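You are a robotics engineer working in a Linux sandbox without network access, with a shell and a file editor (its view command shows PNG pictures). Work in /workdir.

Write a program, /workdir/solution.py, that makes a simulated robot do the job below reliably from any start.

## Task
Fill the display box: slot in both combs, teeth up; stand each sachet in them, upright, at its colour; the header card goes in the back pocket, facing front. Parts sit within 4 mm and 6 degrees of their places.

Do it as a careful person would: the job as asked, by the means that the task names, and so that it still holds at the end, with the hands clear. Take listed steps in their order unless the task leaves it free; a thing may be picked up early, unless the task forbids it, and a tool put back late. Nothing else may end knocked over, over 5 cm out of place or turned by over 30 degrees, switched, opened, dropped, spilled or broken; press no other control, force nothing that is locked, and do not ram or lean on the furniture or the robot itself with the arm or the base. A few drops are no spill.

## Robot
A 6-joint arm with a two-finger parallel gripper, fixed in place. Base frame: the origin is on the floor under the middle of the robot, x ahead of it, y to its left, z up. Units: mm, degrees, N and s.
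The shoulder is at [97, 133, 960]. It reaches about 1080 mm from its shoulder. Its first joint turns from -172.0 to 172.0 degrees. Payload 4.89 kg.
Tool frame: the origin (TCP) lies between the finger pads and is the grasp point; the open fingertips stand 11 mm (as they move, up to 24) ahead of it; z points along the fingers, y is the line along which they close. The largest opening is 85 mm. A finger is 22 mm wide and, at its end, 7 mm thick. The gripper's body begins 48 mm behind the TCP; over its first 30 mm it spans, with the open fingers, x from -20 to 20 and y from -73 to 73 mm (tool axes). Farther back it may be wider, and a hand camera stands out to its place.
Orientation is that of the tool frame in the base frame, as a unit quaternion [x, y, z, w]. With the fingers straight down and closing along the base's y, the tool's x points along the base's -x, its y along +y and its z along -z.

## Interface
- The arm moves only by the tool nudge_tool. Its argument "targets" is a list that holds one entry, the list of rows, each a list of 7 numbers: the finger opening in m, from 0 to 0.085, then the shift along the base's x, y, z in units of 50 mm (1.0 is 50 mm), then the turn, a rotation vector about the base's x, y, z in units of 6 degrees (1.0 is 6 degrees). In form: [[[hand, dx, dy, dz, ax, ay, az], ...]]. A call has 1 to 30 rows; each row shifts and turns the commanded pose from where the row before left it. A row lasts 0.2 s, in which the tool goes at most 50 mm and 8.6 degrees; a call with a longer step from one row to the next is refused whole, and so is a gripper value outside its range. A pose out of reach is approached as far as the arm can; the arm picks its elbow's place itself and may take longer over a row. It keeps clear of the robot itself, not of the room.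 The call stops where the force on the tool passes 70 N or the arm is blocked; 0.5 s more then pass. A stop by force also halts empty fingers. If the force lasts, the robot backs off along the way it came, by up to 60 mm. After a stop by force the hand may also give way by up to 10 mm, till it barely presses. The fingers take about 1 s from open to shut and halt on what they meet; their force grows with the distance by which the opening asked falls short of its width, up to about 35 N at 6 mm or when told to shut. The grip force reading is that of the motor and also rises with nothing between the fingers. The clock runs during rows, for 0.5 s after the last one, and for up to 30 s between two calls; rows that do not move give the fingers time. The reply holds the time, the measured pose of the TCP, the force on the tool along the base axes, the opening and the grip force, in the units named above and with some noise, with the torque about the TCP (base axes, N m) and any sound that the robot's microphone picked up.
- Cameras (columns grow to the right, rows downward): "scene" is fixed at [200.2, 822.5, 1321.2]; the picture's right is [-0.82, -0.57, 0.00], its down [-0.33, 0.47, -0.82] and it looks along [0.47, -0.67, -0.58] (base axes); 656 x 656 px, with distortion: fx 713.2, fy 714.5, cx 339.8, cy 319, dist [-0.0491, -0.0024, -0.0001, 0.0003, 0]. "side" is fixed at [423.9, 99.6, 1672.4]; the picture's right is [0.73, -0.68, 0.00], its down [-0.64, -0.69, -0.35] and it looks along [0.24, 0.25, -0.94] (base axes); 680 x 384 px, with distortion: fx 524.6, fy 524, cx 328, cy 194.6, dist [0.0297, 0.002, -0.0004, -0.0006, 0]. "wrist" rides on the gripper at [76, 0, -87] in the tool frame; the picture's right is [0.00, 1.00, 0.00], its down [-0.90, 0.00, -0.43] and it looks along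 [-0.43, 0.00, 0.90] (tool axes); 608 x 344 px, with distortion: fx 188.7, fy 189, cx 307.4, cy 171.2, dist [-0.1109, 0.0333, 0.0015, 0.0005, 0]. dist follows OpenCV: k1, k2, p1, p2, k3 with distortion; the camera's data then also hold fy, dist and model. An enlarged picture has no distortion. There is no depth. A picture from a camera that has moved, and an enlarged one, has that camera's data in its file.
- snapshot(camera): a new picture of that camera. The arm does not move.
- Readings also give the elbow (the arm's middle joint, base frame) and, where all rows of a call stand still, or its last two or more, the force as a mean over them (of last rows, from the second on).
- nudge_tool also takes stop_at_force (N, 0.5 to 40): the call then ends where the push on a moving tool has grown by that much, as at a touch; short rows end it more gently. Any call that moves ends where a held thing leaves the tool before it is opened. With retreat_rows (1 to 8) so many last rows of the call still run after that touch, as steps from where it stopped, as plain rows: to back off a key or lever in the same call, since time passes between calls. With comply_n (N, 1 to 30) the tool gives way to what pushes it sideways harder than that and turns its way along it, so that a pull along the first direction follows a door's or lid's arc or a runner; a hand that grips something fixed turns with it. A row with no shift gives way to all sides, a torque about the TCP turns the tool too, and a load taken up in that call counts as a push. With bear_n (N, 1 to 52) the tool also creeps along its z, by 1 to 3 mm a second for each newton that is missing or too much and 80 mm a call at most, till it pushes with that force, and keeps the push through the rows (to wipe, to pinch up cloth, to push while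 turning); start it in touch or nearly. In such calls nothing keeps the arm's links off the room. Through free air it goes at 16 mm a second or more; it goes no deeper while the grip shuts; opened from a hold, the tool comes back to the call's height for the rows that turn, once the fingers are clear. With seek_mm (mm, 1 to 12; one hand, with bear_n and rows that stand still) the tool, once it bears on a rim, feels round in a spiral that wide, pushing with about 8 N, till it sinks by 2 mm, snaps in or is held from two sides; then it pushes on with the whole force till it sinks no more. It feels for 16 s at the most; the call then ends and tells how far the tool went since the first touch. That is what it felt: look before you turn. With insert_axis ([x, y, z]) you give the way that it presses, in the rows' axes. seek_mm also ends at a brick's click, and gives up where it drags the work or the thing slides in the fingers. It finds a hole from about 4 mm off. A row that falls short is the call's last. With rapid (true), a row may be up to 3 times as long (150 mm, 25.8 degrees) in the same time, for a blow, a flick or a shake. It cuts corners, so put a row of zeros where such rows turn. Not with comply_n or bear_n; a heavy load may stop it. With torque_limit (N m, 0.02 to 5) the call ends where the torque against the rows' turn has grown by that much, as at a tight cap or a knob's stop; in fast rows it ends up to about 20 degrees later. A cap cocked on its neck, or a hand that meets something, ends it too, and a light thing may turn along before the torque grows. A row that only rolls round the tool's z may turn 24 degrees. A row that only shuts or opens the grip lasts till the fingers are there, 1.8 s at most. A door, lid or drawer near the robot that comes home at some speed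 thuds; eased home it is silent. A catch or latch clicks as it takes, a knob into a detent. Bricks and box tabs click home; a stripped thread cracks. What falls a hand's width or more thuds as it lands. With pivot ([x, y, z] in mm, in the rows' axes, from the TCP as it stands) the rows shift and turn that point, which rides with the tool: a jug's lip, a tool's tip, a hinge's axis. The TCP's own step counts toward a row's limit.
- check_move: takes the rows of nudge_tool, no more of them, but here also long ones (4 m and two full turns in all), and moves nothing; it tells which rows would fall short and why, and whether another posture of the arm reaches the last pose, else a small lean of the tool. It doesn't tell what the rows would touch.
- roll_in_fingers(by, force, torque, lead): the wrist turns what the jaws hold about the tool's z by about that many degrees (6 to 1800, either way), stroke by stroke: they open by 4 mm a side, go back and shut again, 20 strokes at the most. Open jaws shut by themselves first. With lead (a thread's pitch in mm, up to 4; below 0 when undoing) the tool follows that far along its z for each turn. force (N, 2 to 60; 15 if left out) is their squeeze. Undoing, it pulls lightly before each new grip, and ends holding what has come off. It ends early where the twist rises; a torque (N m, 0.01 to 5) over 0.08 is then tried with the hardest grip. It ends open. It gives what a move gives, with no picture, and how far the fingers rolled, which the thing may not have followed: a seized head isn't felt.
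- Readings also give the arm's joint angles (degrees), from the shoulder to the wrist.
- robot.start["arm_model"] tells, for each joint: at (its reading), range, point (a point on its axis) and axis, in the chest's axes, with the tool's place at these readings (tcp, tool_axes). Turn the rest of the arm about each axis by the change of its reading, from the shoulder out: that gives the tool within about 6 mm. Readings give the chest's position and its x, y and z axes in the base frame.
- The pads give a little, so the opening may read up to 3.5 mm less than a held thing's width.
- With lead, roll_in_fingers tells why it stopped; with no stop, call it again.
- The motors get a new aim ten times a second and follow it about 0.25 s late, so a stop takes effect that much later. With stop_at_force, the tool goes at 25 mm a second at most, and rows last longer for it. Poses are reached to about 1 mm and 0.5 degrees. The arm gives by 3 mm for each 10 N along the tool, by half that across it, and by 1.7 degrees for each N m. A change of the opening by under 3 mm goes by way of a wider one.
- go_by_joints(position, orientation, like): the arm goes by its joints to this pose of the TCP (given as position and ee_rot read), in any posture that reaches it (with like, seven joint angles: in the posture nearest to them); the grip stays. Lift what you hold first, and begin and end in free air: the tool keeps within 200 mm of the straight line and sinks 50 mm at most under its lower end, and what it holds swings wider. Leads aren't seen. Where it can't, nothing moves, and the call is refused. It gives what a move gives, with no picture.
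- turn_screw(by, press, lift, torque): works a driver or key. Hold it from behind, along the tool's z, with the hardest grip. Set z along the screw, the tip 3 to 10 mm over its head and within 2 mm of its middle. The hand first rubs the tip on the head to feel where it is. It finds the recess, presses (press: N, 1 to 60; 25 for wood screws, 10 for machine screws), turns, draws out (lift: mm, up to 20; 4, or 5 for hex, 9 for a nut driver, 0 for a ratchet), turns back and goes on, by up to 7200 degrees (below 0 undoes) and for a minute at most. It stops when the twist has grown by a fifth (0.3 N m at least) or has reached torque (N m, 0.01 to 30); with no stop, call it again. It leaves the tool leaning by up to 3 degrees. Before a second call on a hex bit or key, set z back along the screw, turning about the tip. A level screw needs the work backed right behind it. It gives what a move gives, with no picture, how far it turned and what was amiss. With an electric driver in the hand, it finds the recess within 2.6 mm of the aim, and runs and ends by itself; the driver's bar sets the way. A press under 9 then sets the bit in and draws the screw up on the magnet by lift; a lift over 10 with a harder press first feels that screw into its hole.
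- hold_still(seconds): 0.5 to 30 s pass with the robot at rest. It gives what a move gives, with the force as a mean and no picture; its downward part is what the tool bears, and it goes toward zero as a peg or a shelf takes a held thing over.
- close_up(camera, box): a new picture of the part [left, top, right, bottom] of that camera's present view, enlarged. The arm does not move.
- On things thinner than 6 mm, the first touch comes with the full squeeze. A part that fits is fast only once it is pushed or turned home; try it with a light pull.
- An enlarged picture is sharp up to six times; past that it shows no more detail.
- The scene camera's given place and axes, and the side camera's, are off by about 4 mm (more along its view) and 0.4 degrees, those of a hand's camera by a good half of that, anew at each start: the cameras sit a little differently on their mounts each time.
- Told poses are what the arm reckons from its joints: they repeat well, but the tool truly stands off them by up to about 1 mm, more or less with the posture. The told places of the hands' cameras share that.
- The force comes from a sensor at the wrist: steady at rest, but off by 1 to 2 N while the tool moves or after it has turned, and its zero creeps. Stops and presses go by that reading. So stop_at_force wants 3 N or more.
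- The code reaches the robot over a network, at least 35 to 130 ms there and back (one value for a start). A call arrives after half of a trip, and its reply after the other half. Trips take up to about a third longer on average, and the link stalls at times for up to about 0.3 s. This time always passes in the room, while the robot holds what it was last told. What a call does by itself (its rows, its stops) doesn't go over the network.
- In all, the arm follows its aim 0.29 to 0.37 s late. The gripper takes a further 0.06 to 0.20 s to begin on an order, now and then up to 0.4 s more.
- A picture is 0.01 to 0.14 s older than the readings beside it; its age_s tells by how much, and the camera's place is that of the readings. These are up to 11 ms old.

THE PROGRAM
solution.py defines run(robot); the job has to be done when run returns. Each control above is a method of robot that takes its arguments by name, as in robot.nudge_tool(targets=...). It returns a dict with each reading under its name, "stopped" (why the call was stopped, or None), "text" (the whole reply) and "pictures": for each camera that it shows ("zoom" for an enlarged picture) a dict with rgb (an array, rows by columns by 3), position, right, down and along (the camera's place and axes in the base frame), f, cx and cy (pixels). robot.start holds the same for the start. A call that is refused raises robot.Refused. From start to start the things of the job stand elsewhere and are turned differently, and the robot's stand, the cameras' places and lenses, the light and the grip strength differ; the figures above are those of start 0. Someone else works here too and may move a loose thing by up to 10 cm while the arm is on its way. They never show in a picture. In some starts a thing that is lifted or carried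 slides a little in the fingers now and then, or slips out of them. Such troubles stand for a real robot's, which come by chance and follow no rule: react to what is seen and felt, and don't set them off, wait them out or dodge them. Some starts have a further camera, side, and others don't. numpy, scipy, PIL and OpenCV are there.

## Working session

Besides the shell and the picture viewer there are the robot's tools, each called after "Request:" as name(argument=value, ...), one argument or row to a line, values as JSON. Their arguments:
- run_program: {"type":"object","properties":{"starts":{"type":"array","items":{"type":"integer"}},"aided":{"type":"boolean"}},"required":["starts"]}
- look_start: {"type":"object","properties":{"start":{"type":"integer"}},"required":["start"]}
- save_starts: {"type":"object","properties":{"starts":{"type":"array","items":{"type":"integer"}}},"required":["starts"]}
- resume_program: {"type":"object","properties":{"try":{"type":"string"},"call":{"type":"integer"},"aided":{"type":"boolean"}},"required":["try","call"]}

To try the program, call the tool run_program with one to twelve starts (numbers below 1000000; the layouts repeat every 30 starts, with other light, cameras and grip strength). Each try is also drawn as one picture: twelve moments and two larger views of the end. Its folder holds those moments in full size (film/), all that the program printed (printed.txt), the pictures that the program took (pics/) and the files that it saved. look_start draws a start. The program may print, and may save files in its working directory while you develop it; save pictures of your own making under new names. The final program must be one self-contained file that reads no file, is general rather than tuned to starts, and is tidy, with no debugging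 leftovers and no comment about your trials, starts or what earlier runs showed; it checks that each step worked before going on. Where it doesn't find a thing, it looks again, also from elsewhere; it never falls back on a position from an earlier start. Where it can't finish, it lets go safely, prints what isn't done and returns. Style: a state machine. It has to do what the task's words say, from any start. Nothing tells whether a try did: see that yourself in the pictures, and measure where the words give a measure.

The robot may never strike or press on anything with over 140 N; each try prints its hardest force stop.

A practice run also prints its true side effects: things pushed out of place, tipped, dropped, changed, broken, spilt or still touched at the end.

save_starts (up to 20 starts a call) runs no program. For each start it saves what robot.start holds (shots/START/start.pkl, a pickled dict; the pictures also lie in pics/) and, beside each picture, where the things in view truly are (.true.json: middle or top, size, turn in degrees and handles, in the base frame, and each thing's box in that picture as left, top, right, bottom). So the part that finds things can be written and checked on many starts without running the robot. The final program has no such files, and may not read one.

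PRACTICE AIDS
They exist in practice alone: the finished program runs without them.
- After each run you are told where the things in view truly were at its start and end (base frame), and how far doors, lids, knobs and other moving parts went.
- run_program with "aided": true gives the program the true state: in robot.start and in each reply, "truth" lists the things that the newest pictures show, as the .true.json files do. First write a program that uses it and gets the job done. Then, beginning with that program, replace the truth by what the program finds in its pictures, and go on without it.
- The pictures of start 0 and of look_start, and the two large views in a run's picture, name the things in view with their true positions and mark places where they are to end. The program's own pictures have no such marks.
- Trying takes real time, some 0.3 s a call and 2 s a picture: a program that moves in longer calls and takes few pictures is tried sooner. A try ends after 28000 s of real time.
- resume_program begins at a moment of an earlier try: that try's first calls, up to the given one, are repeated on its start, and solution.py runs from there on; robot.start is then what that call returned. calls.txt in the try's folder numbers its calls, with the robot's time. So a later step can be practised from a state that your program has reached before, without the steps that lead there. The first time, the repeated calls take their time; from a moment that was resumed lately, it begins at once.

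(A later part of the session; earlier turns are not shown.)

```bash
cd /workdir/dev && cat p1_geometry.py p2_shapes.py p3_fit.py
```

```text
"""Fill the display box with its two combs, the sachets and the header card.

Things are found by colour, then measured by fitting their known shapes to the edges in the
hand camera's pictures. Lengths are in mm and angles in degrees; poses are 4 x 4 matrices.
"""
import itertools
from collections import Counter
from dataclasses import dataclass
from functools import cached_property

import cv2
import numpy as np
from scipy.ndimage import gaussian_filter1d, maximum_filter1d
from scipy.optimize import least_squares
from scipy.spatial.transform import Rotation

# ---------------------------------------------------------------- poses

X, Y, Z = np.eye(3)


def pose(x=0.0, y=0.0, z=0.0, rx=0.0, ry=0.0, rz=0.0):
    """A shift and a turn given as a rotation vector."""
    matrix = np.eye(4)
    matrix[:3, :3] = cv2.Rodrigues(np.radians([rx, ry, rz]))[0]
    matrix[:3, 3] = x, y, z
    return matrix


def twist(matrix):
    """The six numbers from which pose() makes this matrix."""
    return np.r_[matrix[:3, 3], Rotation.from_matrix(matrix[:3, :3]).as_rotvec(degrees=True)]


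def inverse(matrix):
    return np.linalg.inv(matrix)


def transform(matrix, points):
    return np.asarray(points, float) @ matrix[:3, :3].T + matrix[:3, 3]


def shifted(matrix, shift):
    """The pose moved by a vector of the base frame."""
    return pose(*shift) @ matrix


def heading(matrix):
    return np.degrees(np.arctan2(matrix[1, 0], matrix[0, 0]))


def wrapped(angle, period=360.0):
    return (angle + period / 2) % period - period / 2


def norm(vector):
    return float(np.linalg.norm(vector))


def grid(xs, ys, zs):
    return np.stack(np.meshgrid(xs, ys, zs, indexing="ij"), axis=-1).reshape(-1, 3).astype(float)


# ---------------------------------------------------------------- shapes of the things
# Each shape has its origin in the middle of its foot, x along its long side and z up.
# The box's y points to its back; the card's print faces -y.

BOX_HALF_X, BOX_HALF_Y, WALL, RIM, BACK_RIM, FLOOR = 107.0, 67.0, 3.0, 45.0, 57.0, 4.0
INNER_Y = (-64.0, 56.0)
MIDDLE_Y = sum(INNER_Y) / 2
GUIDES_Y = (MIDDLE_Y + 30.0, MIDDLE_Y - 30.0)
POCKET_Y = 61.5
STRIPE, STRIPE_HALF_Y = 63.5, 56.8
PITCH, SLOT, SPINE, SLOTS = 21.4, 6.4, 12.0, 9
COMB_SIZE = (207.0, 4.0, 42.0)
SACHET_SIZE = (115.0, 5.0, 80.0)
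CARD_SIZE = (150.0, 3.0, 135.0)
LABEL_HALF = 43.0
RACK_FLOOR, RACK_TOP = 4.0, 28.0
COLOURS = ("green", "yellow", "red")


class Shape:
    """A hull to keep clear of, blocks that hide, and points on the edges that show in a picture."""

    def __init__(self, size, play=0.0):
        self.size = np.array(size, float)
        self.play = play            # how far it may lean out of its believed place
        self.hull = np.array([[self.size * (-0.5, -0.5, 0), self.size * (0.5, 0.5, 1)]])
        self.blocks = np.zeros((0, 2, 3))
        self.points, self.tangents, self.lighter = (np.zeros((0, 3)) for _ in range(3))

    def add_block(self, xs, ys, zs):
        block = np.sort(np.array([xs, ys, zs], float), axis=1).T
        self.blocks = np.concatenate([self.blocks, block[None]])

    def add_edge(self, start, end, lighter=(0, 0, 0), spacing=5.0):
        """lighter points along the face on the edge's lighter side, where that is known."""
        start, end = np.array(start, float), np.array(end, float)
        count = max(1, round(norm(end - start) / spacing))
        steps = (np.arange(count)[:, None] + 0.5) / count
        self.points = np.r_[self.points, start + steps * (end - start)]
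        self.tangents = np.r_[self.tangents, np.tile((end - start) / norm(end - start), (count, 1))]
        self.lighter = np.r_[self.lighter, np.tile(lighter, (count, 1))]

    def add_top(self, xs, ys, z, spacing=5.0):
        """The outline of a light face that looks up."""
        (x0, x1), (y0, y1) = sorted(xs), sorted(ys)
        self.add_edge((x0, y0, z), (x1, y0, z), Y, spacing)
        self.add_edge((x0, y1, z), (x1, y1, z), -Y, spacing)
        self.add_edge((x0, y0, z), (x0, y1, z), X, spacing)
        self.add_edge((x1, y0, z), (x1, y1, z), -X, spacing)

    def skin(self, spacing=10.0):
        """Points on the faces of the blocks."""
        clouds = []
        for low, high in self.blocks:
            points = grid(*(np.linspace(a, b, int((b - a) / spacing) + 2) for a, b in zip(low, high)))
            clouds.append(points[np.any((points == low) | (points == high), axis=1)])
        return np.concatenate(clouds)


def box_shape():
    shape = Shape((2 * BOX_HALF_X, 2 * BOX_HALF_Y, BACK_RIM))
    outer, inner, back = BOX_HALF_X, BOX_HALF_X - WALL, BOX_HALF_Y - WALL
    shape.add_block((-outer, outer), (-BOX_HALF_Y, INNER_Y[0]), (0, RIM))
    shape.add_block((-outer, outer), (INNER_Y[1], INNER_Y[1] + WALL), (0, RIM))
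    shape.add_block((-outer, outer), (back, BOX_HALF_Y), (0, BACK_RIM))
    shape.hull = np.array([[(-outer, -BOX_HALF_Y, 0), (outer, back, RIM)], shape.blocks[-1]])
    shape.add_top((-outer, outer), (back, BOX_HALF_Y), BACK_RIM)
    shape.add_edge((-outer, -BOX_HALF_Y, RIM), (outer, -BOX_HALF_Y, RIM), Y)
    for side in (-1, 1):
        shape.add_block((side * inner, side * outer), (-BOX_HALF_Y, back), (0, RIM))
        shape.add_edge((side * outer, -BOX_HALF_Y, RIM), (side * outer, back, RIM), -side * X, 2.5)
        gaps = [INNER_Y[0], GUIDES_Y[1] - 9, GUIDES_Y[1] + 9, GUIDES_Y[0] - 9, GUIDES_Y[0] + 9, INNER_Y[1]]
        for y0, y1 in zip(gaps[::2], gaps[1::2]):
            shape.add_edge((side * inner, y0, RIM), (side * inner, y1, RIM), side * X, 2.5)
        for guide, way in itertools.product(GUIDES_Y, (-1, 1)):
            rib_x, rib_y = (side * (inner - 8), side * inner), guide + way * 8.5
            shape.add_block(rib_x, (guide + way * 4.0, rib_y), (0, RIM))
            shape.add_edge((rib_x[0], rib_y, RIM), (rib_x[1], rib_y, RIM), -way * Y, 2.5)
        for x in (side * 0.5 * STRIPE, side * 1.5 * STRIPE):
            shape.add_edge((x, MIDDLE_Y - STRIPE_HALF_Y, FLOOR), (x, MIDDLE_Y + STRIPE_HALF_Y, FLOOR))
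        y = MIDDLE_Y + side * STRIPE_HALF_Y
        shape.add_edge((-1.5 * STRIPE, y, FLOOR), (1.5 * STRIPE, y, FLOOR))
    return shape


def comb_shape():
    shape = Shape(COMB_SIZE)
    half_x, half_y, top = shape.size / (2, 2, 1)
    bevel_x, shoulder = 3.0, top - 5.0
    shape.add_block((-half_x, half_x), (-half_y, half_y), (0, SPINE))
    for middle in (np.arange(SLOTS + 1) - SLOTS / 2) * PITCH:
        x0, x1 = np.clip(middle + np.array([-1, 1]) * (PITCH - SLOT) / 2, -half_x, half_x)
        shape.add_block((x0, x1), (-half_y, half_y), (0, shoulder))
        shape.add_block((x0 + bevel_x, x1 - bevel_x), (-half_y, half_y), (0, top))
        shape.add_top((x0 + bevel_x, x1 - bevel_x), (-half_y, half_y), top, 2.5)
        for x, way in ((x0, 1), (x1, -1)):
            shape.add_edge((x, -half_y, shoulder), (x, half_y, shoulder), (way * bevel_x, 0, 5.0), 2.0)
            for y in (-half_y, half_y):
                shape.add_edge((x, y, SPINE), (x, y, shoulder), spacing=12.0)
    for middle in (np.arange(SLOTS) - (SLOTS - 1) / 2) * PITCH:
        shape.add_top((middle - SLOT / 2, middle + SLOT / 2), (-half_y, half_y), SPINE, 4.0)
    return shape


def sachet_shape():
    shape = Shape(SACHET_SIZE, play=2.5)
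    half_x, _, top = shape.size / (2, 2, 1)
    shape.add_block((1 - half_x, half_x - 1), (-0.2, 0.2), (1, top - 1))
    shape.add_block((-38, 38), (-2, 2), (10, top - 10))
    shape.add_edge((-half_x, 0, top), (half_x, 0, top), spacing=4.0)
    for side in (-1, 1):
        shape.add_edge((side * half_x, 0, RACK_TOP), (side * half_x, 0, top), spacing=4.0)
        for y in (-1.0, 1.0):
            shape.add_edge((side * LABEL_HALF, y, RACK_TOP), (side * LABEL_HALF, y, top), spacing=4.0)
    return shape


def card_shape():
    shape = Shape(CARD_SIZE)
    half_x, half_y, top = shape.size / (2, 2, 1)
    shape.add_block((-half_x, half_x), (-half_y, half_y), (0, top))
    for y in (-half_y, half_y):
        shape.add_edge((-half_x, y, top), (half_x, y, top), spacing=4.0)
        for x in (-half_x, half_x):
            shape.add_edge((x, y, RACK_TOP), (x, y, top), spacing=4.0)
    return shape


def hand_shape(opening):
    """The gripper in the tool frame: its body, then each finger from the tip back."""
    shape = Shape((40, 146, 100))
    half, rise = opening / 2, 13.0 * (opening / 85.0) ** 2.5
    shape.add_block((-20, 20), (-73, 73), (-100, -48))
    for side in (-1, 1):
        shape.add_block((-11, 11), (side * half, side * (half + 7.5)), (-14 - rise, 24 - rise))
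        shape.add_block((-11, 11), (side * half, side * (half + 14)), (-14 - rise, 18 - rise))
        shape.add_block((-18, 18), (side * 0.8 * half, side * (half + 30)), (-35 - rise, -13 - rise))
        shape.add_block((-20, 20), (side * 0.4 * half, side * (0.6 * half + 46)), (-55 - rise, -30 - rise))
    return shape


def wrist_shape():
    """What stands behind the fingers: knuckles, body, camera and the arm's last link."""
    shape = Shape((150, 146, 290))
    shape.add_block((-14, 14), (-33, 33), (-24, -17))
    shape.add_block((-14, 14), (-52, 52), (-40, -26))
    shape.add_block((-20, 20), (-73, 73), (-78, -42))
    shape.add_block((-45, 45), (-45, 45), (-290, -78))
    shape.add_block((-57, 100), (-20, 20), (-115, -75))
    return shape


BOX, COMB, SACHET, CARD = box_shape(), comb_shape(), sachet_shape(), card_shape()


class Body:
    """A thing and where it is believed to be. It rides along with its holder, if it has one."""

    def __init__(self, name, shape, local, colour=None, holder=None):
        self.name, self.shape, self.colour = name, shape, colour
        self.holder, self.local = holder, local

    @property
    def pose(self):
        return self.local if self.holder is None else self.holder.pose @ self.local

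    @pose.setter
    def pose(self, matrix):
        self.local = matrix if self.holder is None else inverse(self.holder.pose) @ matrix

    def attach(self, holder):
        matrix, self.holder = self.pose, holder
        self.pose = matrix

    def corners(self):
        half_x, half_y, height = self.shape.size / (2, 2, 1)
        return transform(self.pose, grid((-half_x, half_x), (-half_y, half_y), (0, height)))

    def distance(self, points):
        """From the nearest of the points to the thing's hull."""
        local = transform(inverse(self.pose), points)
        return min(np.linalg.norm(local - np.clip(local, low, high), axis=1).min() for low, high in self.shape.hull)


# ---------------------------------------------------------------- measuring in pictures

def lens_matrix(picture):
    return np.array([[picture["f"], 0, picture["cx"]], [0, picture["fy"], picture["cy"]], [0, 0, 1]], float)


class View:
    """An undistorted picture. mount is the camera's six-number offset from its told pose."""

    def __init__(self, picture, mount=None, hand=None):
        self.rgb = np.asarray(picture["rgb"], np.float32)
        self.f, self.centre = picture["f"], np.array([picture["cx"], picture["cy"]])
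        if "dist" in picture:
            self.rgb = cv2.undistort(self.rgb, lens_matrix(picture), np.array(picture["dist"], float), None,
                                     lens_matrix(dict(picture, fy=self.f)))
        axes = np.array([picture["right"], picture["down"], picture["along"]], float).T
        self.told = pose(*picture["position"])
        self.told[:3, :3] = Rotation.from_matrix(axes).as_matrix()
        self.mount = np.zeros(6) if mount is None else mount
        self.hand = hand

    @property
    def pose(self):
        return self.told @ pose(*self.mount)

    def project(self, points, camera=None):
        local = transform(inverse(self.pose if camera is None else camera), points)
        return self.centre + self.f * local[..., :2] / np.maximum(local[..., 2:], 1.0)

    def shows(self, points, bodies, own=None, border=3):
        """Which points of the body own lie in the picture, hidden neither by a body nor by the hand."""
        pixels = self.project(points)
        seen = np.all((pixels >= border) & (pixels < np.array(self.rgb.shape[1::-1]) - border), axis=1)
        for body in [*bodies, *([self.hand] if self.hand else [])]:
            back = inverse(body.pose)
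            starts = transform(back, points[seen])[:, None]
            rays = transform(back, self.pose[:3, 3]) - starts
            rays[rays == 0] = 1e-9
            margin = (0.0 if body is own else body.shape.play) - 0.1
            low = (body.shape.blocks[:, 0] - margin - starts) / rays
            high = (body.shape.blocks[:, 1] + margin - starts) / rays
            enter, leave = np.minimum(low, high).max(axis=2), np.maximum(low, high).min(axis=2)
            seen[seen] = ~np.any((np.maximum(enter, 0.002) < leave) & (enter < 0.9), axis=1)
        return seen

    def sample(self, image, pixels):
        pixels = np.asarray(pixels, np.float32)
        return cv2.remap(image, pixels[..., 0], pixels[..., 1], cv2.INTER_LINEAR, borderMode=cv2.BORDER_REPLICATE)

    @cached_property
    def colours(self):
        return colour_maps(self.rgb)

    @cached_property
    def uncovered(self):
        """One where the picture shows the room, zero on the hand and on the border."""
        height, width = self.rgb.shape[:2]
        pixels = grid(np.linspace(0, width - 1, 80), np.linspace(0, height - 1, 60), 0)
        rays = np.c_[(pixels[:, :2] - self.centre) / self.f, np.ones(len(pixels))]
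        seen = self.shows(transform(self.pose, 300 * rays), []).reshape(80, 60).T
        return cv2.resize(seen.astype(np.float32), (width, height), interpolation=cv2.INTER_NEAREST)


class Trace:
    """The visible edge points of a body in one view, and the contrast across each."""

    STEP = 0.5

    def __init__(self, view, body, others):
        self.view = view
        points = transform(body.pose, body.shape.points)
        tangents, lighter = body.shape.tangents @ body.pose[:3, :3].T, body.shape.lighter @ body.pose[:3, :3].T
        pixels = view.project(points)
        along = view.project(points + tangents) - pixels
        length = np.linalg.norm(along, axis=1)
        scale = view.f / np.linalg.norm(points - view.pose[:3, 3], axis=1)
        self.seen = view.shows(points, {body, *others}, body) & (length > 0.15 * scale)
        self.points, self.pixels = points[self.seen], pixels[self.seen]
        self.along = along[self.seen] / length[self.seen, None]
        self.across = self.along[:, ::-1] * (1, -1)
        towards = view.project(self.points + 0.1 * lighter[self.seen]) - self.pixels
        self.polarity = np.sign(np.round(np.sum(towards * self.across, axis=1), 3))

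    def scan(self, reach):
        """Measure the contrast up to reach pixels to either side of each point."""
        self.half = int(np.ceil(reach / self.STEP)) + 2
        offsets = np.arange(-self.half - 6, self.half + 7) * self.STEP
        line = self.pixels[:, None] + offsets[:, None] * self.across[:, None]
        profile = np.mean([self.view.sample(self.view.rgb, line + k * self.along[:, None])
                           for k in (-2, -1, 0, 1, 2)], axis=0)
        slope = gaussian_filter1d(profile, 0.7 / self.STEP, axis=1, order=1)[:, 6:-6] / self.STEP
        level = gaussian_filter1d(profile.mean(axis=2), 2 / self.STEP, axis=1)[:, 6:-6]
        self.slope = np.linalg.norm(slope, axis=2)
        contrast = self.slope / (level + 25)
        wrong_way = self.polarity[:, None] * slope.sum(axis=2) < 0
        self.strength = np.where(wrong_way, 0.3, 1.0) * contrast ** 2 / (contrast ** 2 + 0.07 ** 2)
        self.peaks = np.zeros(self.slope.shape, bool)
        self.peaks[:, 1:-1] = (self.slope[:, 1:-1] >= self.slope[:, :-2]) & (self.slope[:, 1:-1] > self.slope[:, 2:])

    def nearest_edges(self, reach):
        """The offset in pixels and the strength of the best edge near each point."""
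        self.scan(reach)
        offsets = np.arange(-self.half, self.half + 1) * self.STEP
        merit = self.peaks * self.strength * np.exp(-0.5 * (offsets / (0.7 * reach)) ** 2)
        rows, best = np.arange(len(merit)), np.clip(merit.argmax(axis=1), 1, 2 * self.half - 1)
        before, peak, after = (self.slope[rows, best + k] for k in (-1, 0, 1))
        fraction = np.clip(0.5 * (before - after) / np.minimum(before - 2 * peak + after, -1e-6), -0.5, 0.5)
        return offsets[best] + fraction * self.STEP, (self.peaks * self.strength)[rows, best]

    def sensitivity(self, frame):
        """Pixels across each edge for a unit of each of the six motions of a frame."""
        arms = self.points - frame[:3, 3]
        motions = [*frame[:3, :3].T, *(np.radians(np.cross(axis, arms)) for axis in frame[:3, :3].T)]
        return np.stack([np.sum((self.view.project(self.points + 0.1 * motion) - self.pixels) * self.across, axis=1)
                         for motion in motions], axis=1) / 0.1


def traces_of(body, views, others):
    traces = [Trace(view, body, others) for view in views]
    return [trace for trace in traces if len(trace.points) >= 4]


def search_edges(body, views, others, spans, frame):
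    """Try the motions of the frame within spans on a grid; move the body by the best one."""
    traces = traces_of(body, views, others)
    if not traces:
        return
    spans = np.array(spans, float)
    gains = np.concatenate([trace.sensitivity(frame) for trace in traces])
    sweep = spans * np.sqrt(np.mean(gains ** 2, axis=0))
    step = 0.6
    while np.prod(2 * np.ceil(sweep / step) + 1) * len(gains) > 1.5e7:
        step *= 1.15
    axes = [np.linspace(-span, span, 2 * int(np.ceil(pixels / step)) + 1) for span, pixels in zip(spans, sweep)]
    motions = np.stack(np.meshgrid(*axes, indexing="ij"), axis=-1).reshape(-1, 6).astype(np.float32)
    for trace in traces:
        trace.scan(min(150.0, (np.abs(gains) @ spans).max()) + 2)
    ridges = np.concatenate([trace.peaks * trace.strength for trace in traces])
    ridges = maximum_filter1d(ridges, 1 + 2 * int(step / Trace.STEP), axis=1)
    ridges = gaussian_filter1d(ridges, max(0.6, 0.5 * step) / Trace.STEP, axis=1).astype(np.float32)
    half = traces[0].half
    score = np.zeros(len(motions), np.float32)
    for ridge, gain in zip(ridges, (gains / Trace.STEP).astype(np.float32)):
        score += ridge.take((motions @ gain + (half + 0.5)).astype(np.int32), mode="clip")
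    score *= 1 - 0.02 * np.sum((motions / np.maximum(spans, 1e-6)) ** 2, axis=1)
    body.pose = frame @ pose(*motions[score.argmax()]) @ inverse(frame) @ body.pose


def fit_edges(body, views, others, searches, spread):
    """Move the body onto its edges; return the share of them that agree, along the axis where it is least.

    searches lists the spans of coarse searches, and spread how far each of the six motions
    is expected to go. Both are in the body's axes, about the middle of its top.
    """
    offset = pose(z=body.shape.size[2])
    start = body.pose @ offset
    for spans in searches:
        search_edges(body, views, others, spans, body.pose @ offset)
    stiffness = 1 / np.maximum(spread, 1e-3) ** 2
    for reach in (2.5, 2.0, 1.5, 1.5):
        traces = traces_of(body, views, others)
        if not traces:
            return 0.0
        frame = body.pose @ offset
        gains = np.concatenate([trace.sensitivity(frame) for trace in traces])
        offsets, strengths = np.concatenate([trace.nearest_edges(reach) for trace in traces], axis=1)
        gone, motion = twist(inverse(start) @ frame), np.zeros(6)
        for _ in range(5):
            weights = strengths / (1 + ((offsets - gains @ motion) / (0.35 * reach)) ** 2)
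            weighted = gains.T * weights
            motion = np.linalg.solve(weighted @ gains + np.diag(stiffness), weighted @ offsets - stiffness * gone)
        body.pose = frame @ pose(*motion) @ inverse(offset)
    agree = (np.abs(offsets - gains @ motion) < 1.0) & (strengths > 0.35)
    votes = gains[:, :3] ** 2 / np.sum(gains[:, :3] ** 2, axis=1, keepdims=True)
    return float(np.min((agree @ votes + 4 * agree.mean()) / (votes.sum(axis=0) + 4)))


def calibrate(box, views, least):
    """Find the hand camera's offset, and the box's pose, from views of the box, at least so many of which must fit."""
    mount = views[0].mount
    matches = []
    for view in views:
        seen = Body(box.name, BOX, box.pose, box.colour)
        if fit_edges(seen, [view], [], [(16, 16, 0, 0, 0, 2.5), (2, 2, 7, 0, 0, 0)], (9, 9, 5, 0.6, 0.6, 3)) < 0.6:
            continue
        trace = Trace(view, seen, [])
        offsets, strengths = trace.nearest_edges(1.5)
        matches.append((view, transform(inverse(seen.pose), trace.points), trace.across,
                        trace.pixels + offsets[:, None] * trace.across, np.sqrt(strengths)))
    if len(matches) < least:
        return False
    start = box.pose
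    spread = np.r_[2.5, 2.5, 2.5, 0.25, 0.25, 0.25, 20, 20, 10, 5, np.tile([0.3, 0.3, 0.3, 0.05, 0.05, 0.05], len(matches))]

    def box_pose(values):
        return start @ pose(*values[6:9], 0, 0, values[9])

    def misfits(values):
        parts = [values / spread]
        for (view, points, across, pixels, weights), play in zip(matches, values[10:].reshape(-1, 6)):
            camera = view.told @ pose(*values[:6]) @ pose(*play)
            off = np.sum((view.project(transform(box_pose(values), points), camera) - pixels) * across, axis=1)
            parts.append(weights * np.sign(off) * np.sqrt(2 * np.hypot(1, off / 0.5) - 2) * 0.5)
        return np.concatenate(parts)

    values = least_squares(misfits, np.zeros(len(spread)), x_scale=spread, diff_step=1e-4).x
    if np.abs(values / spread).max() > 5:
        return False
    mount[:] = values[:6]
    box.pose = box_pose(values)
    return True
```

```bash
cd /workdir/dev && cat p4_find.py monitor.py build.py rep.py; ls /workdir; ls /workdir/runs 2>/dev/null | tail -20
```

```text
# ---------------------------------------------------------------- finding by colour
# A pattern lists (colour, weight, points): where a thing shows that colour, and, with a
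# weight below zero, where round it the colour has to end.

def ramp(values, zero, one):
    return np.clip((values - zero) / (one - zero), 0, 1)


def colour_maps(rgb):
    """How well each pixel fits each of the colours that the things have."""
    hue, saturation, value = cv2.split(cv2.cvtColor(cv2.GaussianBlur(rgb, (0, 0), 0.8) / 255, cv2.COLOR_RGB2HSV))
    hue = wrapped(hue - 60) + 60
    maps = {
        "green": ramp(hue, 60, 85) * ramp(hue, 190, 170) * ramp(saturation, 0.12, 0.25),
        "yellow": ramp(hue, 35, 42) * ramp(hue, 80, 66) * ramp(saturation * hue / 60, 0.3, 0.5),
        "red": ramp(hue, -30, -15) * ramp(hue, 20, 10) * ramp(saturation, 0.42, 0.58),
        "white": ramp(saturation, 0.28, 0.15) * ramp(value, 0.4, 0.7),
    }
    maps["print"] = np.maximum.reduce([maps[colour] for colour in COLOURS])
    return maps


def box_pattern(stripes):
    ys = MIDDLE_Y + np.linspace(-1, 1, 5) * (STRIPE_HALF_Y - 7)
    xs = np.linspace(-1, 1, 3) * (STRIPE / 2 - 6)
    pattern = [(colour, 1 / 3, grid(k * STRIPE + xs, ys, FLOOR)) for k, colour in enumerate(stripes, -1)]
    ring = np.r_[grid(np.array([-1, 1]) * (1.5 * STRIPE + 7), ys, FLOOR),
                 grid(np.linspace(-80, 80, 6), MIDDLE_Y + np.array([-1, 1]) * (STRIPE_HALF_Y + 8), FLOOR)]
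    return pattern + [("print", -0.7, ring)]


def comb_pattern():
    teeth, top = (np.arange(SLOTS + 1) - SLOTS / 2) * PITCH, COMB_SIZE[2]
    beyond = grid(np.array([-1, 1]) * (teeth[-1] + PITCH), 0, top)
    return [("white", 1.0, grid(teeth, 0, top)), ("white", -0.8, grid(teeth, (-11, 11), top)),
            ("white", -0.2, grid(teeth[1:] - PITCH / 2, 0, top)), ("white", -0.2, beyond)]


def sheet_pattern(colour, half_length, top, depths):
    """An upright sheet whose colour reaches its upper edge, and is bare of print at two depths under it."""
    xs = np.linspace(-1, 1, 7) * (half_length - depths[0])
    upper, lower = top - np.array(depths)
    beyond = grid(np.array([-1, 1]) * (half_length + 6), 0, (upper, lower))
    return [(colour, 0.65, grid(xs, 0, upper)), (colour, 0.35, grid(xs, 0, lower)),
            (colour, -0.6, grid(xs, 0, top + 9)), (colour, -0.4, beyond)]


def pattern_of(body):
    if body.shape is BOX:
        return box_pattern(body.colour)
    if body.shape is COMB:
        return comb_pattern()
    if body.shape is CARD:
        return sheet_pattern("green", CARD_SIZE[0] / 2, CARD_SIZE[2], (12, 48))
    return sheet_pattern(body.colour, LABEL_HALF, SACHET_SIZE[2], (6, 36))


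def colour_at(views, colour, points):
    """The mean over the views of a colour at an array of points; zero where no view shows one."""
    total, count = np.zeros((2, *points.shape[:-1]), np.float32)
    for view in views:
        pixels = view.project(points)
        valid = view.sample(view.uncovered, pixels)
        total += valid * view.sample(view.colours[colour], pixels)
        count += valid
    return total / np.maximum(count, 1.0)


def candidates(pattern, views, centre, radius, yaws, cell=2.0, count=1):
    """The best (score, pose) of a pattern that stands level with the centre, within radius of it."""
    half = int(radius / cell)
    margin = int(max(np.linalg.norm(points[:, :2], axis=1).max() for _, _, points in pattern) / cell) + 2
    steps = np.arange(-half - margin, half + margin + 1) * cell
    plane = (grid(steps, steps, 0) + centre).reshape(len(steps), len(steps), 3)
    layers = {(colour, z): None for colour, _, points in pattern for z in points[:, 2]}
    layers = {(colour, z): colour_at(views, colour, plane + z * Z) for colour, z in layers}
    size = 2 * half + 1
    best, best_yaw = np.full((2, size, size), -1.0, np.float32)
    for yaw in yaws:
        score = np.zeros((size, size), np.float32)
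        for colour, weight, points in pattern:
            cells = np.round(transform(pose(rz=yaw), points)[:, :2] / cell).astype(int) + margin
            score += weight / len(points) * sum(layers[colour, z][i:i + size, j:j + size]
                                                for (i, j), z in zip(cells, points[:, 2]))
        best_yaw[score > best] = yaw
        best = np.maximum(best, score)
    peaks = np.argwhere((best == cv2.dilate(best, np.ones((9, 9)))) & (best > 0.1))
    peaks = sorted(peaks, key=lambda peak: -best[tuple(peak)])[:count]
    return [(float(best[i, j]), pose(*plane[i + margin, j + margin], 0, 0, best_yaw[i, j])) for i, j in peaks]


def colour_match(body, views, others):
    """The share of the body's visible coloured points that show their colour."""
    matches = []
    for view, (colour, weight, points) in itertools.product(views, pattern_of(body)):
        points = transform(body.pose, points)
        points = points[view.shows(points, [other for other in others if other is not body])]
        if weight > 0 and len(points):
            matches.extend(view.sample(view.colours[colour], view.project(points)[None])[0])
    return float(np.mean(matches)) if matches else 0.0


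def measure(body, views, others, slack=4.0):
    """Refit a body that stands within slack of where it is believed; return how well it fits, zero if it is not there."""
    believed = body.pose
    turn = np.degrees(slack / (body.shape.size[0] / 2))
    search = (slack, slack, 0, 0, 0, turn)
    if body.shape is BOX:
        agreement = fit_edges(body, views, others, [search], np.array([slack, slack, 1, 0, 0, turn]) / 8)
        there = agreement > 0.62
    elif body.shape is COMB:
        agreement = fit_edges(body, views, others, [search], (slack, slack, 1.0, 0.7, 0.2, turn))
        there = agreement > 0.5
    else:
        searches = [(slack, slack + 4, 0, 5, 0, turn), (1.5, 1.5, 1.5, 3, 0, 0.8)]
        agreement = fit_edges(body, views, others, searches, (slack, slack + 4, 1.0, 3.0, 0.2, turn))
        there = agreement > 0.5 and colour_match(body, views, others) > 0.2
    if not there:
        body.pose = believed
    return agreement * there


def stripe_orders():
    return [COLOURS[k:] + COLOURS[:k] for k in range(len(COLOURS))]


def box_candidates(views, centre, radius, heights, cell, count=1):
    """Boxes whose floor stripes would explain the views, the likeliest first."""
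    found = [(score, Body("display box", BOX, matrix, stripes))
             for stripes, height in itertools.product(stripe_orders(), heights)
             for score, matrix in candidates(box_pattern(stripes), views, np.r_[centre[:2], height], radius,
                                             np.arange(0, 360, 1.25 * cell), cell, count)]
    return [box for score, box in sorted(found, key=lambda entry: -entry[0]) if score > 0.45]


def face_box(box, views):
    """The box fitted to its edges, either way round, or None if neither way fits."""
    about_stripes = pose(0, MIDDLE_Y, 0, rz=180) @ pose(0, -MIDDLE_Y, 0)
    options = [box, Body(box.name, BOX, box.pose @ about_stripes, box.colour[::-1])]
    searches = [(8, 8, 0, 0, 0, 4), (3, 3, 14, 0, 0, 0), (3, 3, 2, 0, 0, 1)]
    agreements = [np.mean([fit_edges(option, [view], [], searches, (8, 8, 10, 0, 0, 4)) for view in views])
                  for option in options]
    return options[np.argmax(agreements)] if max(agreements) > 0.5 else None


def face_card(card, views, others):
    """Turn the card's frame so that its print faces -y; return whether a face was seen well enough."""
    lettering = grid(np.linspace(-55, 55, 56), 0, np.linspace(0.45, 0.9, 25) * CARD_SIZE[2])
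    points, vote = transform(card.pose, lettering), 0.0
    for view in views:
        eye = transform(inverse(card.pose), view.pose[:3, 3]) - lettering.mean(axis=0)
        seen = view.shows(points, [other for other in others if other is not card])
        if abs(eye[1]) > 0.25 * norm(eye) and seen.mean() > 0.7:
            shade = np.log(view.sample(view.rgb, view.project(points).reshape(56, 25, 2)).mean(axis=2) + 10)
            detail = (shade - cv2.GaussianBlur(shade, (0, 0), 3)).ravel()[seen].std()
            vote += -eye[1] / norm(eye) * np.clip(np.log(detail / 0.09), -1, 1)
    if vote < 0:
        card.pose = card.pose @ pose(rz=180)
    return abs(vote) > 0.1


def overlaps(part, others):
    top = transform(part.pose, grid(np.linspace(-0.4, 0.4, 15) * part.shape.size[0], 0, part.shape.size[2] - 10))
    return any(body.distance(top) < 6 for body in others)


def find_standing(shape, colour, wanted, views, centre, radius, others):
    """Up to so many parts of one sort that stand in racks and are not among the others, the surest first."""
    name = {COMB: "comb", CARD: "header card"}.get(shape, f"{colour} sachet")
    pattern, fitted = pattern_of(Body(name, shape, None, colour)), {}
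    for score, matrix in candidates(pattern, views, centre, radius, np.arange(0, 180, 3), count=wanted + 6):
        part = Body(name, shape, matrix, colour)
        if score > 0.3 and not overlaps(part, others):
            agreement = measure(part, views, [*others, *fitted], 14.0 if shape is CARD else 8.0)
            if agreement and (shape is not CARD or face_card(part, views, others)):
                fitted[part] = agreement + colour_match(part, views, others)
    found = []
    for part in sorted(fitted, key=fitted.get, reverse=True):
        if not overlaps(part, [*others, *found]):
            found.append(part)
    return found[:wanted]


# ================================================================ development monitor
import pickle as _pk, time as _time, traceback as _tb
_LOG = open("log.txt", "w"); _SHOTS = []; _TRUTH = [None]; _STATE = ["start"]
np.set_printoptions(precision=1, suppress=True, linewidth=200)
def _log(*a): print(*a, file=_LOG, flush=True)
_print = print
def print(*a, **k):
    if "file" in k: _print(*a, **k)
    else: _log("PRINT", *a)
_NAMES = {"comb": "card comb", "green sachet": "mint sachet", "yellow sachet": "chamomile sachet", "red sachet": "hibiscus sachet"}
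def _true(body):
    c = transform(body.pose, body.shape.size * (0, 0, .5))
    T = [t for t in (_TRUTH[0] or []) if t["name"] == _NAMES.get(body.name.split(" in ")[0].replace("back ", "").replace("front ", ""), body.name) and "yaw" in t]
    if not T: return ""
    t = min(T, key=lambda t: norm(t["centre"] - c))
    return "err %s yaw %.1f tilt %s/%.1f" % ((c - t["centre"]) @ pose(rz=heading(body.pose))[:3, :3], wrapped(heading(body.pose) - t["yaw"], 180 if body.shape in (COMB, SACHET) else 360), t["tilt"], lean_of(body.pose))
class _Robot:
    def __init__(s, r): s.r = r; s.start = r.start; s.Refused = r.Refused; s.n = 0; s.last = r.start; _TRUTH[0] = r.start.get("truth"); s.seen = {}
    def __getattr__(s, name):
        def call(**k):
            out = getattr(s.r, name)(**k); s.n += 1
            if out.get("truth"): _TRUTH[0] = out["truth"]
            if name == "nudge_tool":
                s.last = out; rows = np.array(k["targets"][0])
                extra = [l for l in out["text"].split("\n") if l.split(":")[0] not in ("time_s", "position", "ee_rot", "contact_force", "torque", "gripper_width", "finger_force", "joint angles", "elbow", "chest position", "chest axes", "joints allow a turn about the tool's z of", "mean force")]
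                _log("    #%d t%.0f n%d d%s -> %s F%s T%s w%.1f q7 %.0f %s" % (s.n, out["time_s"], len(rows), rows[:, 1:4].sum(0) * 50, out["position"], out["contact_force"], out["torque"], out["gripper_width"], out["joint angles"][-1], " | ".join(e[:110] for e in extra)))
            if out.get("pictures"):
                for cam, pic in out["pictures"].items():
                    pic = dict(pic); pic["jpg"] = cv2.imencode(".jpg", pic.pop("rgb"), [cv2.IMWRITE_JPEG_QUALITY, 96, cv2.IMWRITE_JPEG_SAMPLING_FACTOR, cv2.IMWRITE_JPEG_SAMPLING_FACTOR_444])[1]
                    _SHOTS.append(dict(tag=_STATE[0], cam=k.get("camera"), pic=pic, p=s.last["position"], q=s.last["ee_rot"], w=s.last["gripper_width"], t=s.last["time_s"], truth=out.get("truth"), call=s.n, mount=_JOB[0].arm.mount.copy(),
                                       bodies=[(b.name.split(" in ")[0].replace("back ", "").replace("front ", ""), b.colour, b.pose.copy(), "arm" if b.holder is _JOB[0].arm else "box" if b.holder else None) for b in _JOB[0].bodies]))
                    _log("    #%d shot %d f %.0f" % (s.n, len(_SHOTS) - 1, pic["f"]))
            return out
        return call
_JOB = [None]
_fit = fit_edges
def fit_edges(body, views, others, searches, spread):
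    p0 = body.pose.copy(); a = _fit(body, views, others, searches, spread)
    _log("  fit %s v%d agree %.2f colour %.2f moved %s %s" % (body.name.split(" in ")[0].replace("back ", "").replace("front ", ""), len(views), a, colour_match(body, views, others), twist(inverse(p0) @ body.pose), _true(body)))
    return a
_choose = choose_grip
def choose_grip(*a):
    r = _choose(*a); _log("  grip", r and (r[0][:3, 3], Rotation.from_matrix((r[0] @ DOWN)[:3, :3]).as_euler("ZYX", degrees=True), r[1])); return r
def _wrap(name):
    f = getattr(Job, name)
    def g(self):
        _STATE[0] = name + (" " + self.part.name if self.part else "")
        _log("STATE", _STATE[0], "|", self.place and self.place.name, "cpu %.0f" % _time.process_time())
        r = f(self)
        if name == "calibrate_camera": _log("  mount", np.round(self.arm.mount, 2).tolist())
        return r
    g.__name__ = name; setattr(Job, name, g)
for _n in "STATES".split(): _wrap(_n)
_move = Arm.move
def _mv(self, *targets, **k):
    r = _move(self, *targets, **k)
    if targets and not r: _log("      miss", twist(inverse(targets[-1]) @ self.pose)[:3], np.round(twist(inverse(targets[-1]) @ self.pose)[3:], 2).tolist())
    return r
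Arm.move = _mv
def _judge(job):
    if not _TRUTH[0] or not job.box: return
    T = {}
    for cam in ("scene", "wrist"):
        for t in job.robot.snapshot(camera=cam)["truth"]: T[t["name"], tuple(np.round(t["centre"]))] = t
    b = [t for t in T.values() if t["name"] == "display box"][0]
    B = pose(*b["centre"][:2], 720, rz=b["yaw"]); worst = [0, 0]; bad = []
    for p in job.places:
        name = _NAMES.get(p.name.split(" in ")[0].replace("back ", "").replace("front ", ""), p.name)
        c = transform(B @ p.local, p.shape.size * (0, 0, .5)); ts = [t for t in T.values() if t["name"] == name]
        if not ts: bad.append(p.name + " unseen"); continue
        t = min(ts, key=lambda t: norm(t["centre"] - c)); e = (t["centre"] - c) @ (B @ p.local)[:3, :3]
        yaw = wrapped(t.get("yaw", 0) - heading(B @ p.local), 360 if p.shape is CARD else 180)
        _log("  final", p.name, e, "tilt", t["tilt"], "yaw %.1f" % yaw)
        worst = np.maximum(worst, [norm(e), np.hypot(t["tilt"], yaw)])
        if norm(e) > 4 or np.hypot(t["tilt"], yaw) > 6: bad.append("%s %s %s/%.0f" % (p.name, e, t["tilt"], yaw))
    _log("TRUE", "BAD" if bad else "ok", worst, bad)
def run(robot):
    _JOB[0] = Job(_Robot(robot))
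    try: _JOB[0].run(); _judge(_JOB[0])
    except Exception: _log(_tb.format_exc()); _print(_tb.format_exc()[-600:])
    finally: _pk.dump(dict(shots=_SHOTS), open("shots.pkl", "wb"))
import glob,sys,re,os
os.chdir(os.path.dirname(os.path.abspath(__file__)))
src=''.join(open(f).read().rstrip('\n')+'\n\n\n' for f in sorted(glob.glob('p[0-9]_*.py'))).rstrip('\n')+'\n'
if 'final' not in sys.argv:
    states=re.findall(r'    def (\w+)\(self\):',src[src.index('    # -- states'):])
    states=[s for s in states if re.search(r'self\.%s\b(?!\()'%s,src)]
    src+=open('monitor.py').read().replace('STATES',' '.join(states))
    for extra in sys.argv[1:]: src+=open(extra).read()
open('../solution.py','w').write(src); compile(src,'solution.py','exec'); print(len(src.split('\n')),'lines')
import sys,re,glob
for run in sorted(glob.glob('/workdir/runs/%s_start*'%sys.argv[1]),key=lambda r:int(r.split('start')[1])):
    L=open(run+'/log.txt').read().split('\n')
    t=[l for l in L if l.startswith('    #') and ' t' in l[:14]][-1].split()[1]
    print(run[14:],t,[l for l in L if l.startswith('STATE')][-1].split('cpu')[1],[l.strip() for l in L if 'mount' in l][:1])
    st=''
    for i,l in enumerate(L):
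        if l.startswith('STATE'): st=l[6:].split('cpu')[0]
        if l.startswith(('PRINT','Traceback','TRUE')) and 'is filled' not in l: print('   ',i+1,st,'::',l[:170])
dev
dev_v1
dev_v2
ls_truth.py
montage.py
pics
runs
shots
solution.py
start0
013_start17
013_start18
013_start19
013_start20
013_start21
013_start22
013_start23
013_start24
014_start1
014_start25
014_start26
014_start27
014_start28
014_start29
014_start31
014_start32
014_start33
014_start4
014_start42
014_start43
```

```bash
cd /workdir/runs/014_start1 && grep -n "STATE" log.txt | head -60; awk 'NR>=150 && NR<=215' log.txt | cut -c1-220
```

```text
1:STATE find_box | None cpu 1
7:STATE calibrate_camera | None cpu 4
41:STATE survey | None cpu 7
84:STATE choose | None cpu 15
85:STATE approach comb | back comb cpu 15
91:STATE grasp comb | back comb cpu 17
97:STATE lift comb | back comb cpu 17
104:STATE carry comb | back comb cpu 17
111:STATE insert comb | back comb cpu 17
121:STATE release comb | back comb cpu 17
125:STATE check comb | back comb cpu 17
131:STATE choose comb | back comb cpu 17
132:STATE approach comb | front comb cpu 17
138:STATE grasp comb | front comb cpu 19
144:STATE lift comb | front comb cpu 19
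151:STATE carry comb | front comb cpu 19
158:STATE insert comb | front comb cpu 19
168:STATE release comb | front comb cpu 19
172:STATE check comb | front comb cpu 19
189:STATE recover comb | front comb cpu 20
213:STATE survey comb | front comb cpu 21
259:STATE choose comb | front comb cpu 29
260:STATE survey comb | front comb cpu 29
307:STATE choose comb | front comb cpu 37
308:STATE survey comb | front comb cpu 37
353:STATE choose comb | front comb cpu 45
354:STATE survey comb | front comb cpu 45
403:STATE choose comb | front comb cpu 54
404:STATE survey comb | front comb cpu 54
451:STATE choose comb | front comb cpu 61
452:STATE survey comb | front comb cpu 61
496:STATE choose comb | front comb cpu 68
497:STATE approach header card | header card cpu 68
506:STATE grasp header card | header card cpu 70
512:STATE lift header card | header card cpu 70
517:STATE carry header card | header card cpu 70
522:STATE insert header card | header card cpu 70
538:STATE release header card | header card cpu 70
542:STATE check header card | header card cpu 70
548:STATE choose header card | header card cpu 70
549:STATE inspect header card | header card cpu 70
562:STATE report header card | header card cpu 71
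      miss [-0.3 -0.2  0.2] [-0.19, -0.17, 0.19]
STATE carry comb | front comb cpu 19
    #49 t97 n5 d[83.4 86.  11.9] -> [808.5, 363.3, 844.3] F[0.3, -0.2, -0.6] T[0.02, 0.04, -0.01] w4.1 q7 64 
      miss [ 0.4 -0.  -0.2] [-0.14, -0.04, -0.21]
    #50 shot 18 f 193
  fit comb v1 agree 0.62 colour 0.84 moved [ 0.3  0.6 11.1  0.  -0.2 -0.2] err [-0.3  0.7  0.9] yaw -0.4 tilt 0/0.1
    #51 shot 19 f 239
  fit display box v1 agree 0.92 colour 0.92 moved [ 0.1  0.   0.  -0.  -0.   0. ] err [ 0.5 -0.   1.3] yaw -0.5 tilt 0/0.0
STATE insert comb | front comb cpu 19
    #52 t99 n3 d[  0.4  -0.4 -19.9] -> [808.4, 362.7, 824.4] F[0.3, -0.1, 0.3] T[0.01, 0.05, 0.02] w4.1 q7 64 
      miss [ 0.4 -0.5 -0.2] [0.09, -0.01, -0.06]
    #53 shot 20 f 220
  fit display box v1 agree 0.90 colour 0.88 moved [ 0.3  0.1 -0.  -0.  -0.  -0. ] err [0.9 0.1 1.3] yaw -0.5 tilt 0/0.0
    #54 t100 n1 d[ 0.4 -0.2 -0.1] -> [810.0, 362.3, 824.6] F[-0.2, 0.4, 0.1] T[-0.06, -0.01, 0.01] w4.1 q7 64 
      miss [-0.6  0.3 -0.4] [0.09, -0.01, -0.08]
    #55 t105 n21 d[ -0.2   0.1 -25.1] -> [809.3, 362.5, 799.7] F[-0.6, 0.7, 3.0] T[-0.16, -0.14, 0.02] w4.1 q7 64 
      miss [ 0.  -0.  -0.5] [-0.15, -0.28, -0.13]
    #56 t108 n12 d[  0.    0.  -34.1] -> [809.1, 362.2, 783.8] F[0.0, 0.1, -1.4] T[-0.05, 0.03, 0.0] w4.1 q7 64 stopped in row 8: the force on the tool changed by as much as was asked; the commanded pose now lies on the 
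STATE release comb | front comb cpu 19
    #57 t109 n3 d[0. 0. 0.] -> [809.3, 362.3, 784.2] F[0.1, 0.2, -0.3] T[-0.03, 0.0, 0.0] w9.9 q7 64 
    #58 t111 n4 d[ 0. -0. 50.] -> [809.3, 362.5, 834.2] F[0.0, -0.1, -1.0] T[0.0, 0.0, -0.02] w9.9 q7 64 
      miss [ 0.1  0.3 -0.3] [-0.03, -0.08, -0.11]
STATE check comb | front comb cpu 19
    #59 t112 n3 d[-0.6  0.2 -6.2] -> [809.4, 362.5, 828.1] F[0.2, 0.2, -0.3] T[-0.03, 0.04, 0.0] w9.9 q7 64 
      miss [-0.5  0.7 -0.3] [0.1, -0.05, 0.04]
    #60 shot 21 f 223
  fit display box v1 agree 0.88 colour 0.96 moved [ 1.1 -0.6  0.  -0.  -0.   0.1] err [ 0.5 -0.6  1.3] yaw -0.4 tilt 0/0.0
  fit comb v1 agree 0.27 colour 0.82 moved [0.8 0.4 0.3 0.2 0.  0.1] err [  2.1  -1.  -12.9] yaw -0.3 tilt 4/0.2
    #61 t117 n15 d[ 6.7  4.8 38.9] -> [815.0, 367.6, 867.2] F[-3.9, 1.5, 0.6] T[-0.23, -0.53, 0.08] w9.9 q7 -26 
      miss [ 0.1  0.6 -0.4] [-0.07, -0.15, -0.1]
    #62 shot 22 f 484
  fit display box v1 agree 0.85 colour 0.99 moved [-0.2  0.5 -0.4  0.   0.   0. ] err [ 0.4 -0.2  0.9] yaw -0.4 tilt 0/0.0
  fit comb v1 agree 0.11 colour 0.00 moved [ 0.1 -3.1  0.3 -0.2 -0.  -0.1] err [  1.2  -3.9 -13.3] yaw -0.5 tilt 4/0.2
    #63 t123 n28 d[-12.9 -11.8  -0.5] -> [802.0, 354.8, 866.8] F[3.2, -0.9, -1.5] T[0.15, 0.43, -0.08] w9.9 q7 154 
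      miss [-0.8  0.2 -0.4] [-0.07, -0.15, 0.06]
    #64 shot 23 f 484
  fit display box v1 agree 0.82 colour 0.82 moved [ 0.1 -0.6  0.1 -0.  -0.  -0.1] err [ 0.5 -0.8  0.9] yaw -0.5 tilt 0/0.0
  fit comb v1 agree 0.15 colour 1.00 moved [ 1.6 -0.6 -0.3  0.1 -0.  -1.1] err [  2.8  -2.  -13.8] yaw -1.5 tilt 4/0.1
PRINT check: the front comb does not sit right
STATE recover comb | front comb cpu 20
    #65 t125 n4 d[-0.4 -0.5 53.9] -> [801.8, 354.8, 920.9] F[2.6, -0.6, -1.6] T[0.1, 0.33, -0.1] w9.9 q7 154 
      miss [-0.1 -0.1 -0.5] [0.0, 0.0, -0.0]
    #66 t132 n30 d[40.8 43.1 81. ] -> [843.1, 398.7, 1001.8] F[-3.9, 1.7, 1.3] T[-0.27, -0.53, 0.05] w9.9 q7 -25 
      miss [-0.9  0.3 -0.2] [-0.33, 0.0, -0.04]
    #67 shot 24 f 213
  fit display box v1 agree 0.96 colour 0.78 moved [ 0.5  0.1 -0.  -0.   0.   0.1] err [ 1.  -0.7  0.9] yaw -0.4 tilt 0/0.0
    #68 t134 n5 d[-56.   37.3 -41.2] -> [787.5, 435.6, 960.3] F[-4.0, 1.8, 0.7] T[-0.3, -0.54, 0.08] w9.9 q7 -21 
      miss [-0.7 -0.3  0.1] [-0.11, -0.04, 0.15]
    #69 shot 25 f 451
    #70 t137 n6 d[  90.7 -104.6    0.5] -> [878.1, 330.9, 961.2] F[-4.0, 1.7, 0.5] T[-0.29, -0.52, 0.06] w9.9 q7 -29 
      miss [-0.4 -0.2 -0.4] [-0.03, 0.08, 0.15]
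    #71 shot 26 f 456
  fit comb v2 agree 0.29 colour 0.97 moved [-1.   2.8  0.5 -0.2 -0.   0.7] err [  0.8   1.5 -13.1] yaw 0.3 tilt 4/0.2
    #72 t139 n6 d[-62.   36.1 -94.5] -> [816.4, 367.3, 866.4] F[-3.8, 2.2, 1.1] T[-0.33, -0.5, 0.07] w9.9 q7 -26 
      miss [-0.7 -0.1 -0. ] [-0.04, 0.11, 0.05]
    #73 shot 27 f 485
  fit display box v1 agree 0.91 colour 0.99 moved [-0.4  0.7 -0.1 -0.  -0.   0. ] err [0.6 0.  0.8] yaw -0.4 tilt 0/0.0
  fit comb v1 agree 0.10 colour 0.00 moved [ 0.3 -3.1  0.2 -0.  -0.  -0.2] err [  1.6  -3.8 -13.5] yaw -0.6 tilt 4/0.0
    #74 t146 n28 d[-13.2 -11.5  -0.1] -> [803.0, 356.4, 866.5] F[3.0, -0.9, -1.7] T[0.14, 0.39, -0.08] w9.9 q7 154 
      miss [ 0.8 -0.5 -0.2] [0.11, 0.04, -0.09]
    #75 shot 28 f 487
  fit display box v1 agree 0.81 colour 0.82 moved [ 0.  -0.6 -0.1 -0.  -0.  -0.1] err [ 0.6 -0.6  0.7] yaw -0.5 tilt 0/0.0
  fit comb v1 agree 0.20 colour 1.00 moved [-0.6 -0.5 -0.   0.3 -0.  -1. ] err [  0.8  -1.9 -13.8] yaw -1.5 tilt 4/0.3
STATE survey comb | front comb cpu 21
    #76 t152 n25 d[-159.1  183.4  103.9] -> [643.3, 539.3, 970.3] F[-2.2, 1.2, 0.2] T[-0.2, -0.29, 0.03] w84.7 q7 26 
      miss [ 0.4  0.3 -0.1] [0.23, 0.02, -0.03]
```

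```bash
cd /workdir/runs && for s in 014_start4 014_start43; do echo == $s; grep -n -B14 -A6 "left the tool" $s/log.txt | cut -c1-200 | head -40; done
```

```text
== 014_start4
483-  grip (array([ 0.,  0., 78.]), array([ 0., -0.,  0.]), 0)
484-    #187 t342 n12 d[-339.2  157.3  -12.3] -> [545.8, 462.7, 861.1] F[-0.3, -0.6, -0.4] T[0.1, -0.05, 0.0] w22.0 q7 -23 
485-      miss [ 0.  -0.4  0.2] [0.05, -0.1, 0.16]
486-    #188 shot 50 f 376
487-  fit red sachet v1 agree 0.92 colour 0.86 moved [-0.1 -2.8 -0.1 -0.4  0.   0.5] err [ 0.  -0.6 -1.1] yaw -0.3 tilt 0/0.1
488-STATE grasp red sachet | red sachet in slot 8 cpu 27
489-    #189 t344 n4 d[ 39.  -27.2 -18.3] -> [584.7, 435.6, 842.8] F[-0.4, -0.5, -0.5] T[0.07, -0.07, -0.01] w22.0 q7 -27 
490-      miss [-0.  -0.1  0.1] [-0.2, -0.11, 0.12]
491-    #190 t347 n5 d[ -0.   0. -42.] -> [584.8, 435.6, 800.9] F[0.0, 0.4, 0.2] T[-0.05, 0.01, 0.0] w22.0 q7 -27 
492-      miss [-0.1 -0.2  0. ] [-0.26, -0.01, 0.12]
493-    #191 t349 n3 d[0. 0. 0.] -> [584.8, 435.6, 800.9] F[-0.1, 0.1, 0.4] T[-0.02, 0.0, 0.01] w5.2 q7 -27 
494-STATE lift red sachet | red sachet in slot 8 cpu 27
495-    #192 t350 n4 d[ 0.  0. 30.] -> [584.7, 435.6, 830.7] F[-0.7, 0.2, -0.9] T[-0.03, -0.09, -0.03] w5.6 q7 -27 
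496-      miss [ 0.  -0.   0.2] [-0.16, 0.02, 0.07]
497:    #193 t351 n3 d[-0.1  0.  70.1] -> [584.9, 435.7, 863.5] F[-0.7, -0.1, 0.3] T[0.01, -0.1, 0.02] w0.0 q7 -27 stopped in row 3: the held thing left the tool; the commanded pose is now the measure
498:PRINT lift: stopped in row 3: the held thing left the tool; the commanded pose is now the measured one
499-STATE recover red sachet | red sachet in slot 8 cpu 27
500-    #194 t353 n3 d[0. 0. 0.] -> [585.0, 435.5, 862.0] F[-0.1, -0.1, -0.1] T[0.0, 0.0, 0.03] w6.0 q7 -27 
501-    #195 t354 n4 d[ 0.1 -0.1 56.3] -> [584.8, 435.6, 918.1] F[-0.5, -0.2, -0.4] T[0.02, -0.07, -0.02] w6.0 q7 -27 
502-      miss [0.  0.2 1.3] [0.05, -0.1, -0.0]
503-    #196 t358 n11 d[253.8 -47.8  81. ] -> [839.2, 388.1, 999.0] F[0.6, 0.6, -0.3] T[-0.07, 0.1, 0.0] w6.0 q7 -28 
504-      miss [-0.5 -0.1  1. ] [0.32, 0.02, -0.22]
== 014_start43
159-STATE grasp comb | front comb cpu 21
160-    #49 t93 n3 d[  0.1   0.9 -20.6] -> [755.4, 341.4, 806.8] F[0.8, 0.4, 1.0] T[-0.08, 0.17, -0.03] w22.1 q7 -104 
161-      miss [ 0.4 -0.5  0.3] [0.1, -0.09, -0.25]
162-    #50 t95 n4 d[ -0.2   0.  -38.9] -> [755.2, 341.3, 768.1] F[0.0, -0.1, -0.4] T[0.02, 0.01, 0.01] w22.1 q7 -104 
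163-      miss [ 0.5 -0.3  0. ] [0.1, -0.09, -0.25]
164-    #51 t97 n3 d[0. 0. 0.] -> [755.3, 341.3, 768.2] F[-0.1, -0.1, 0.0] T[0.03, 0.0, 0.0] w4.0 q7 -103 
165-STATE lift comb | front comb cpu 21
166-    #52 t99 n4 d[ 0.  0. 30.] -> [755.0, 341.0, 798.2] F[-0.1, -0.1, -1.2] T[-0.01, -0.03, -0.02] w4.0 q7 -103 
167-      miss [ 0.4  0.2 -0. ] [0.02, -0.05, 0.24]
168-    #53 shot 19 f 192
169-  fit comb v1 agree 0.73 colour 0.80 moved [ 0.2 -0.8 11.  -0.   0.3  0. ] err [ 0.8 -0.8  1. ] yaw 0.2 tilt 0/0.1
170-    #54 t100 n2 d[-0.2  0.2 33.9] -> [755.0, 341.0, 832.2] F[0.0, -0.1, 0.2] T[0.02, 0.0, -0.02] w4.8 q7 -103 
171-      miss [ 0.6  0.1 -0.1] [0.06, -0.09, 0.26]
172-STATE carry comb | front comb cpu 21
173:    #55 t101 n6 d[145.7  19.1  11.3] -> [762.8, 341.8, 840.8] F[0.9, -0.5, -1.4] T[0.05, 0.11, -0.04] w0.0 q7 -104 stopped in row 3: the held thing left the tool; the commanded pose is now the mea
174:PRINT carry: stopped in row 3: the held thing left the tool; the commanded pose is now the measured one
175-STATE recover comb | front comb cpu 21
176-    #56 t103 n3 d[0. 0. 0.] -> [761.5, 342.9, 841.5] F[0.3, -0.1, -0.1] T[0.02, 0.04, -0.03] w6.1 q7 -104 
177-    #57 t105 n6 d[-1.   0.8 79.2] -> [760.3, 343.4, 920.7] F[0.1, 0.3, -0.9] T[-0.06, 0.01, -0.02] w6.1 q7 -104 
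178-      miss [-1.   0.7 -0.7] [-0.0, -0.0, -0.0]
179-    #58 t108 n14 d[129.2  46.9  79.8] -> [888.5, 390.6, 1000.5] F[1.2, -0.5, -1.0] T[0.09, 0.11, -0.05] w6.1 q7 -36 
180-      miss [ 0.6  1.9 -0.7] [0.06, 0.13, -0.14]
```

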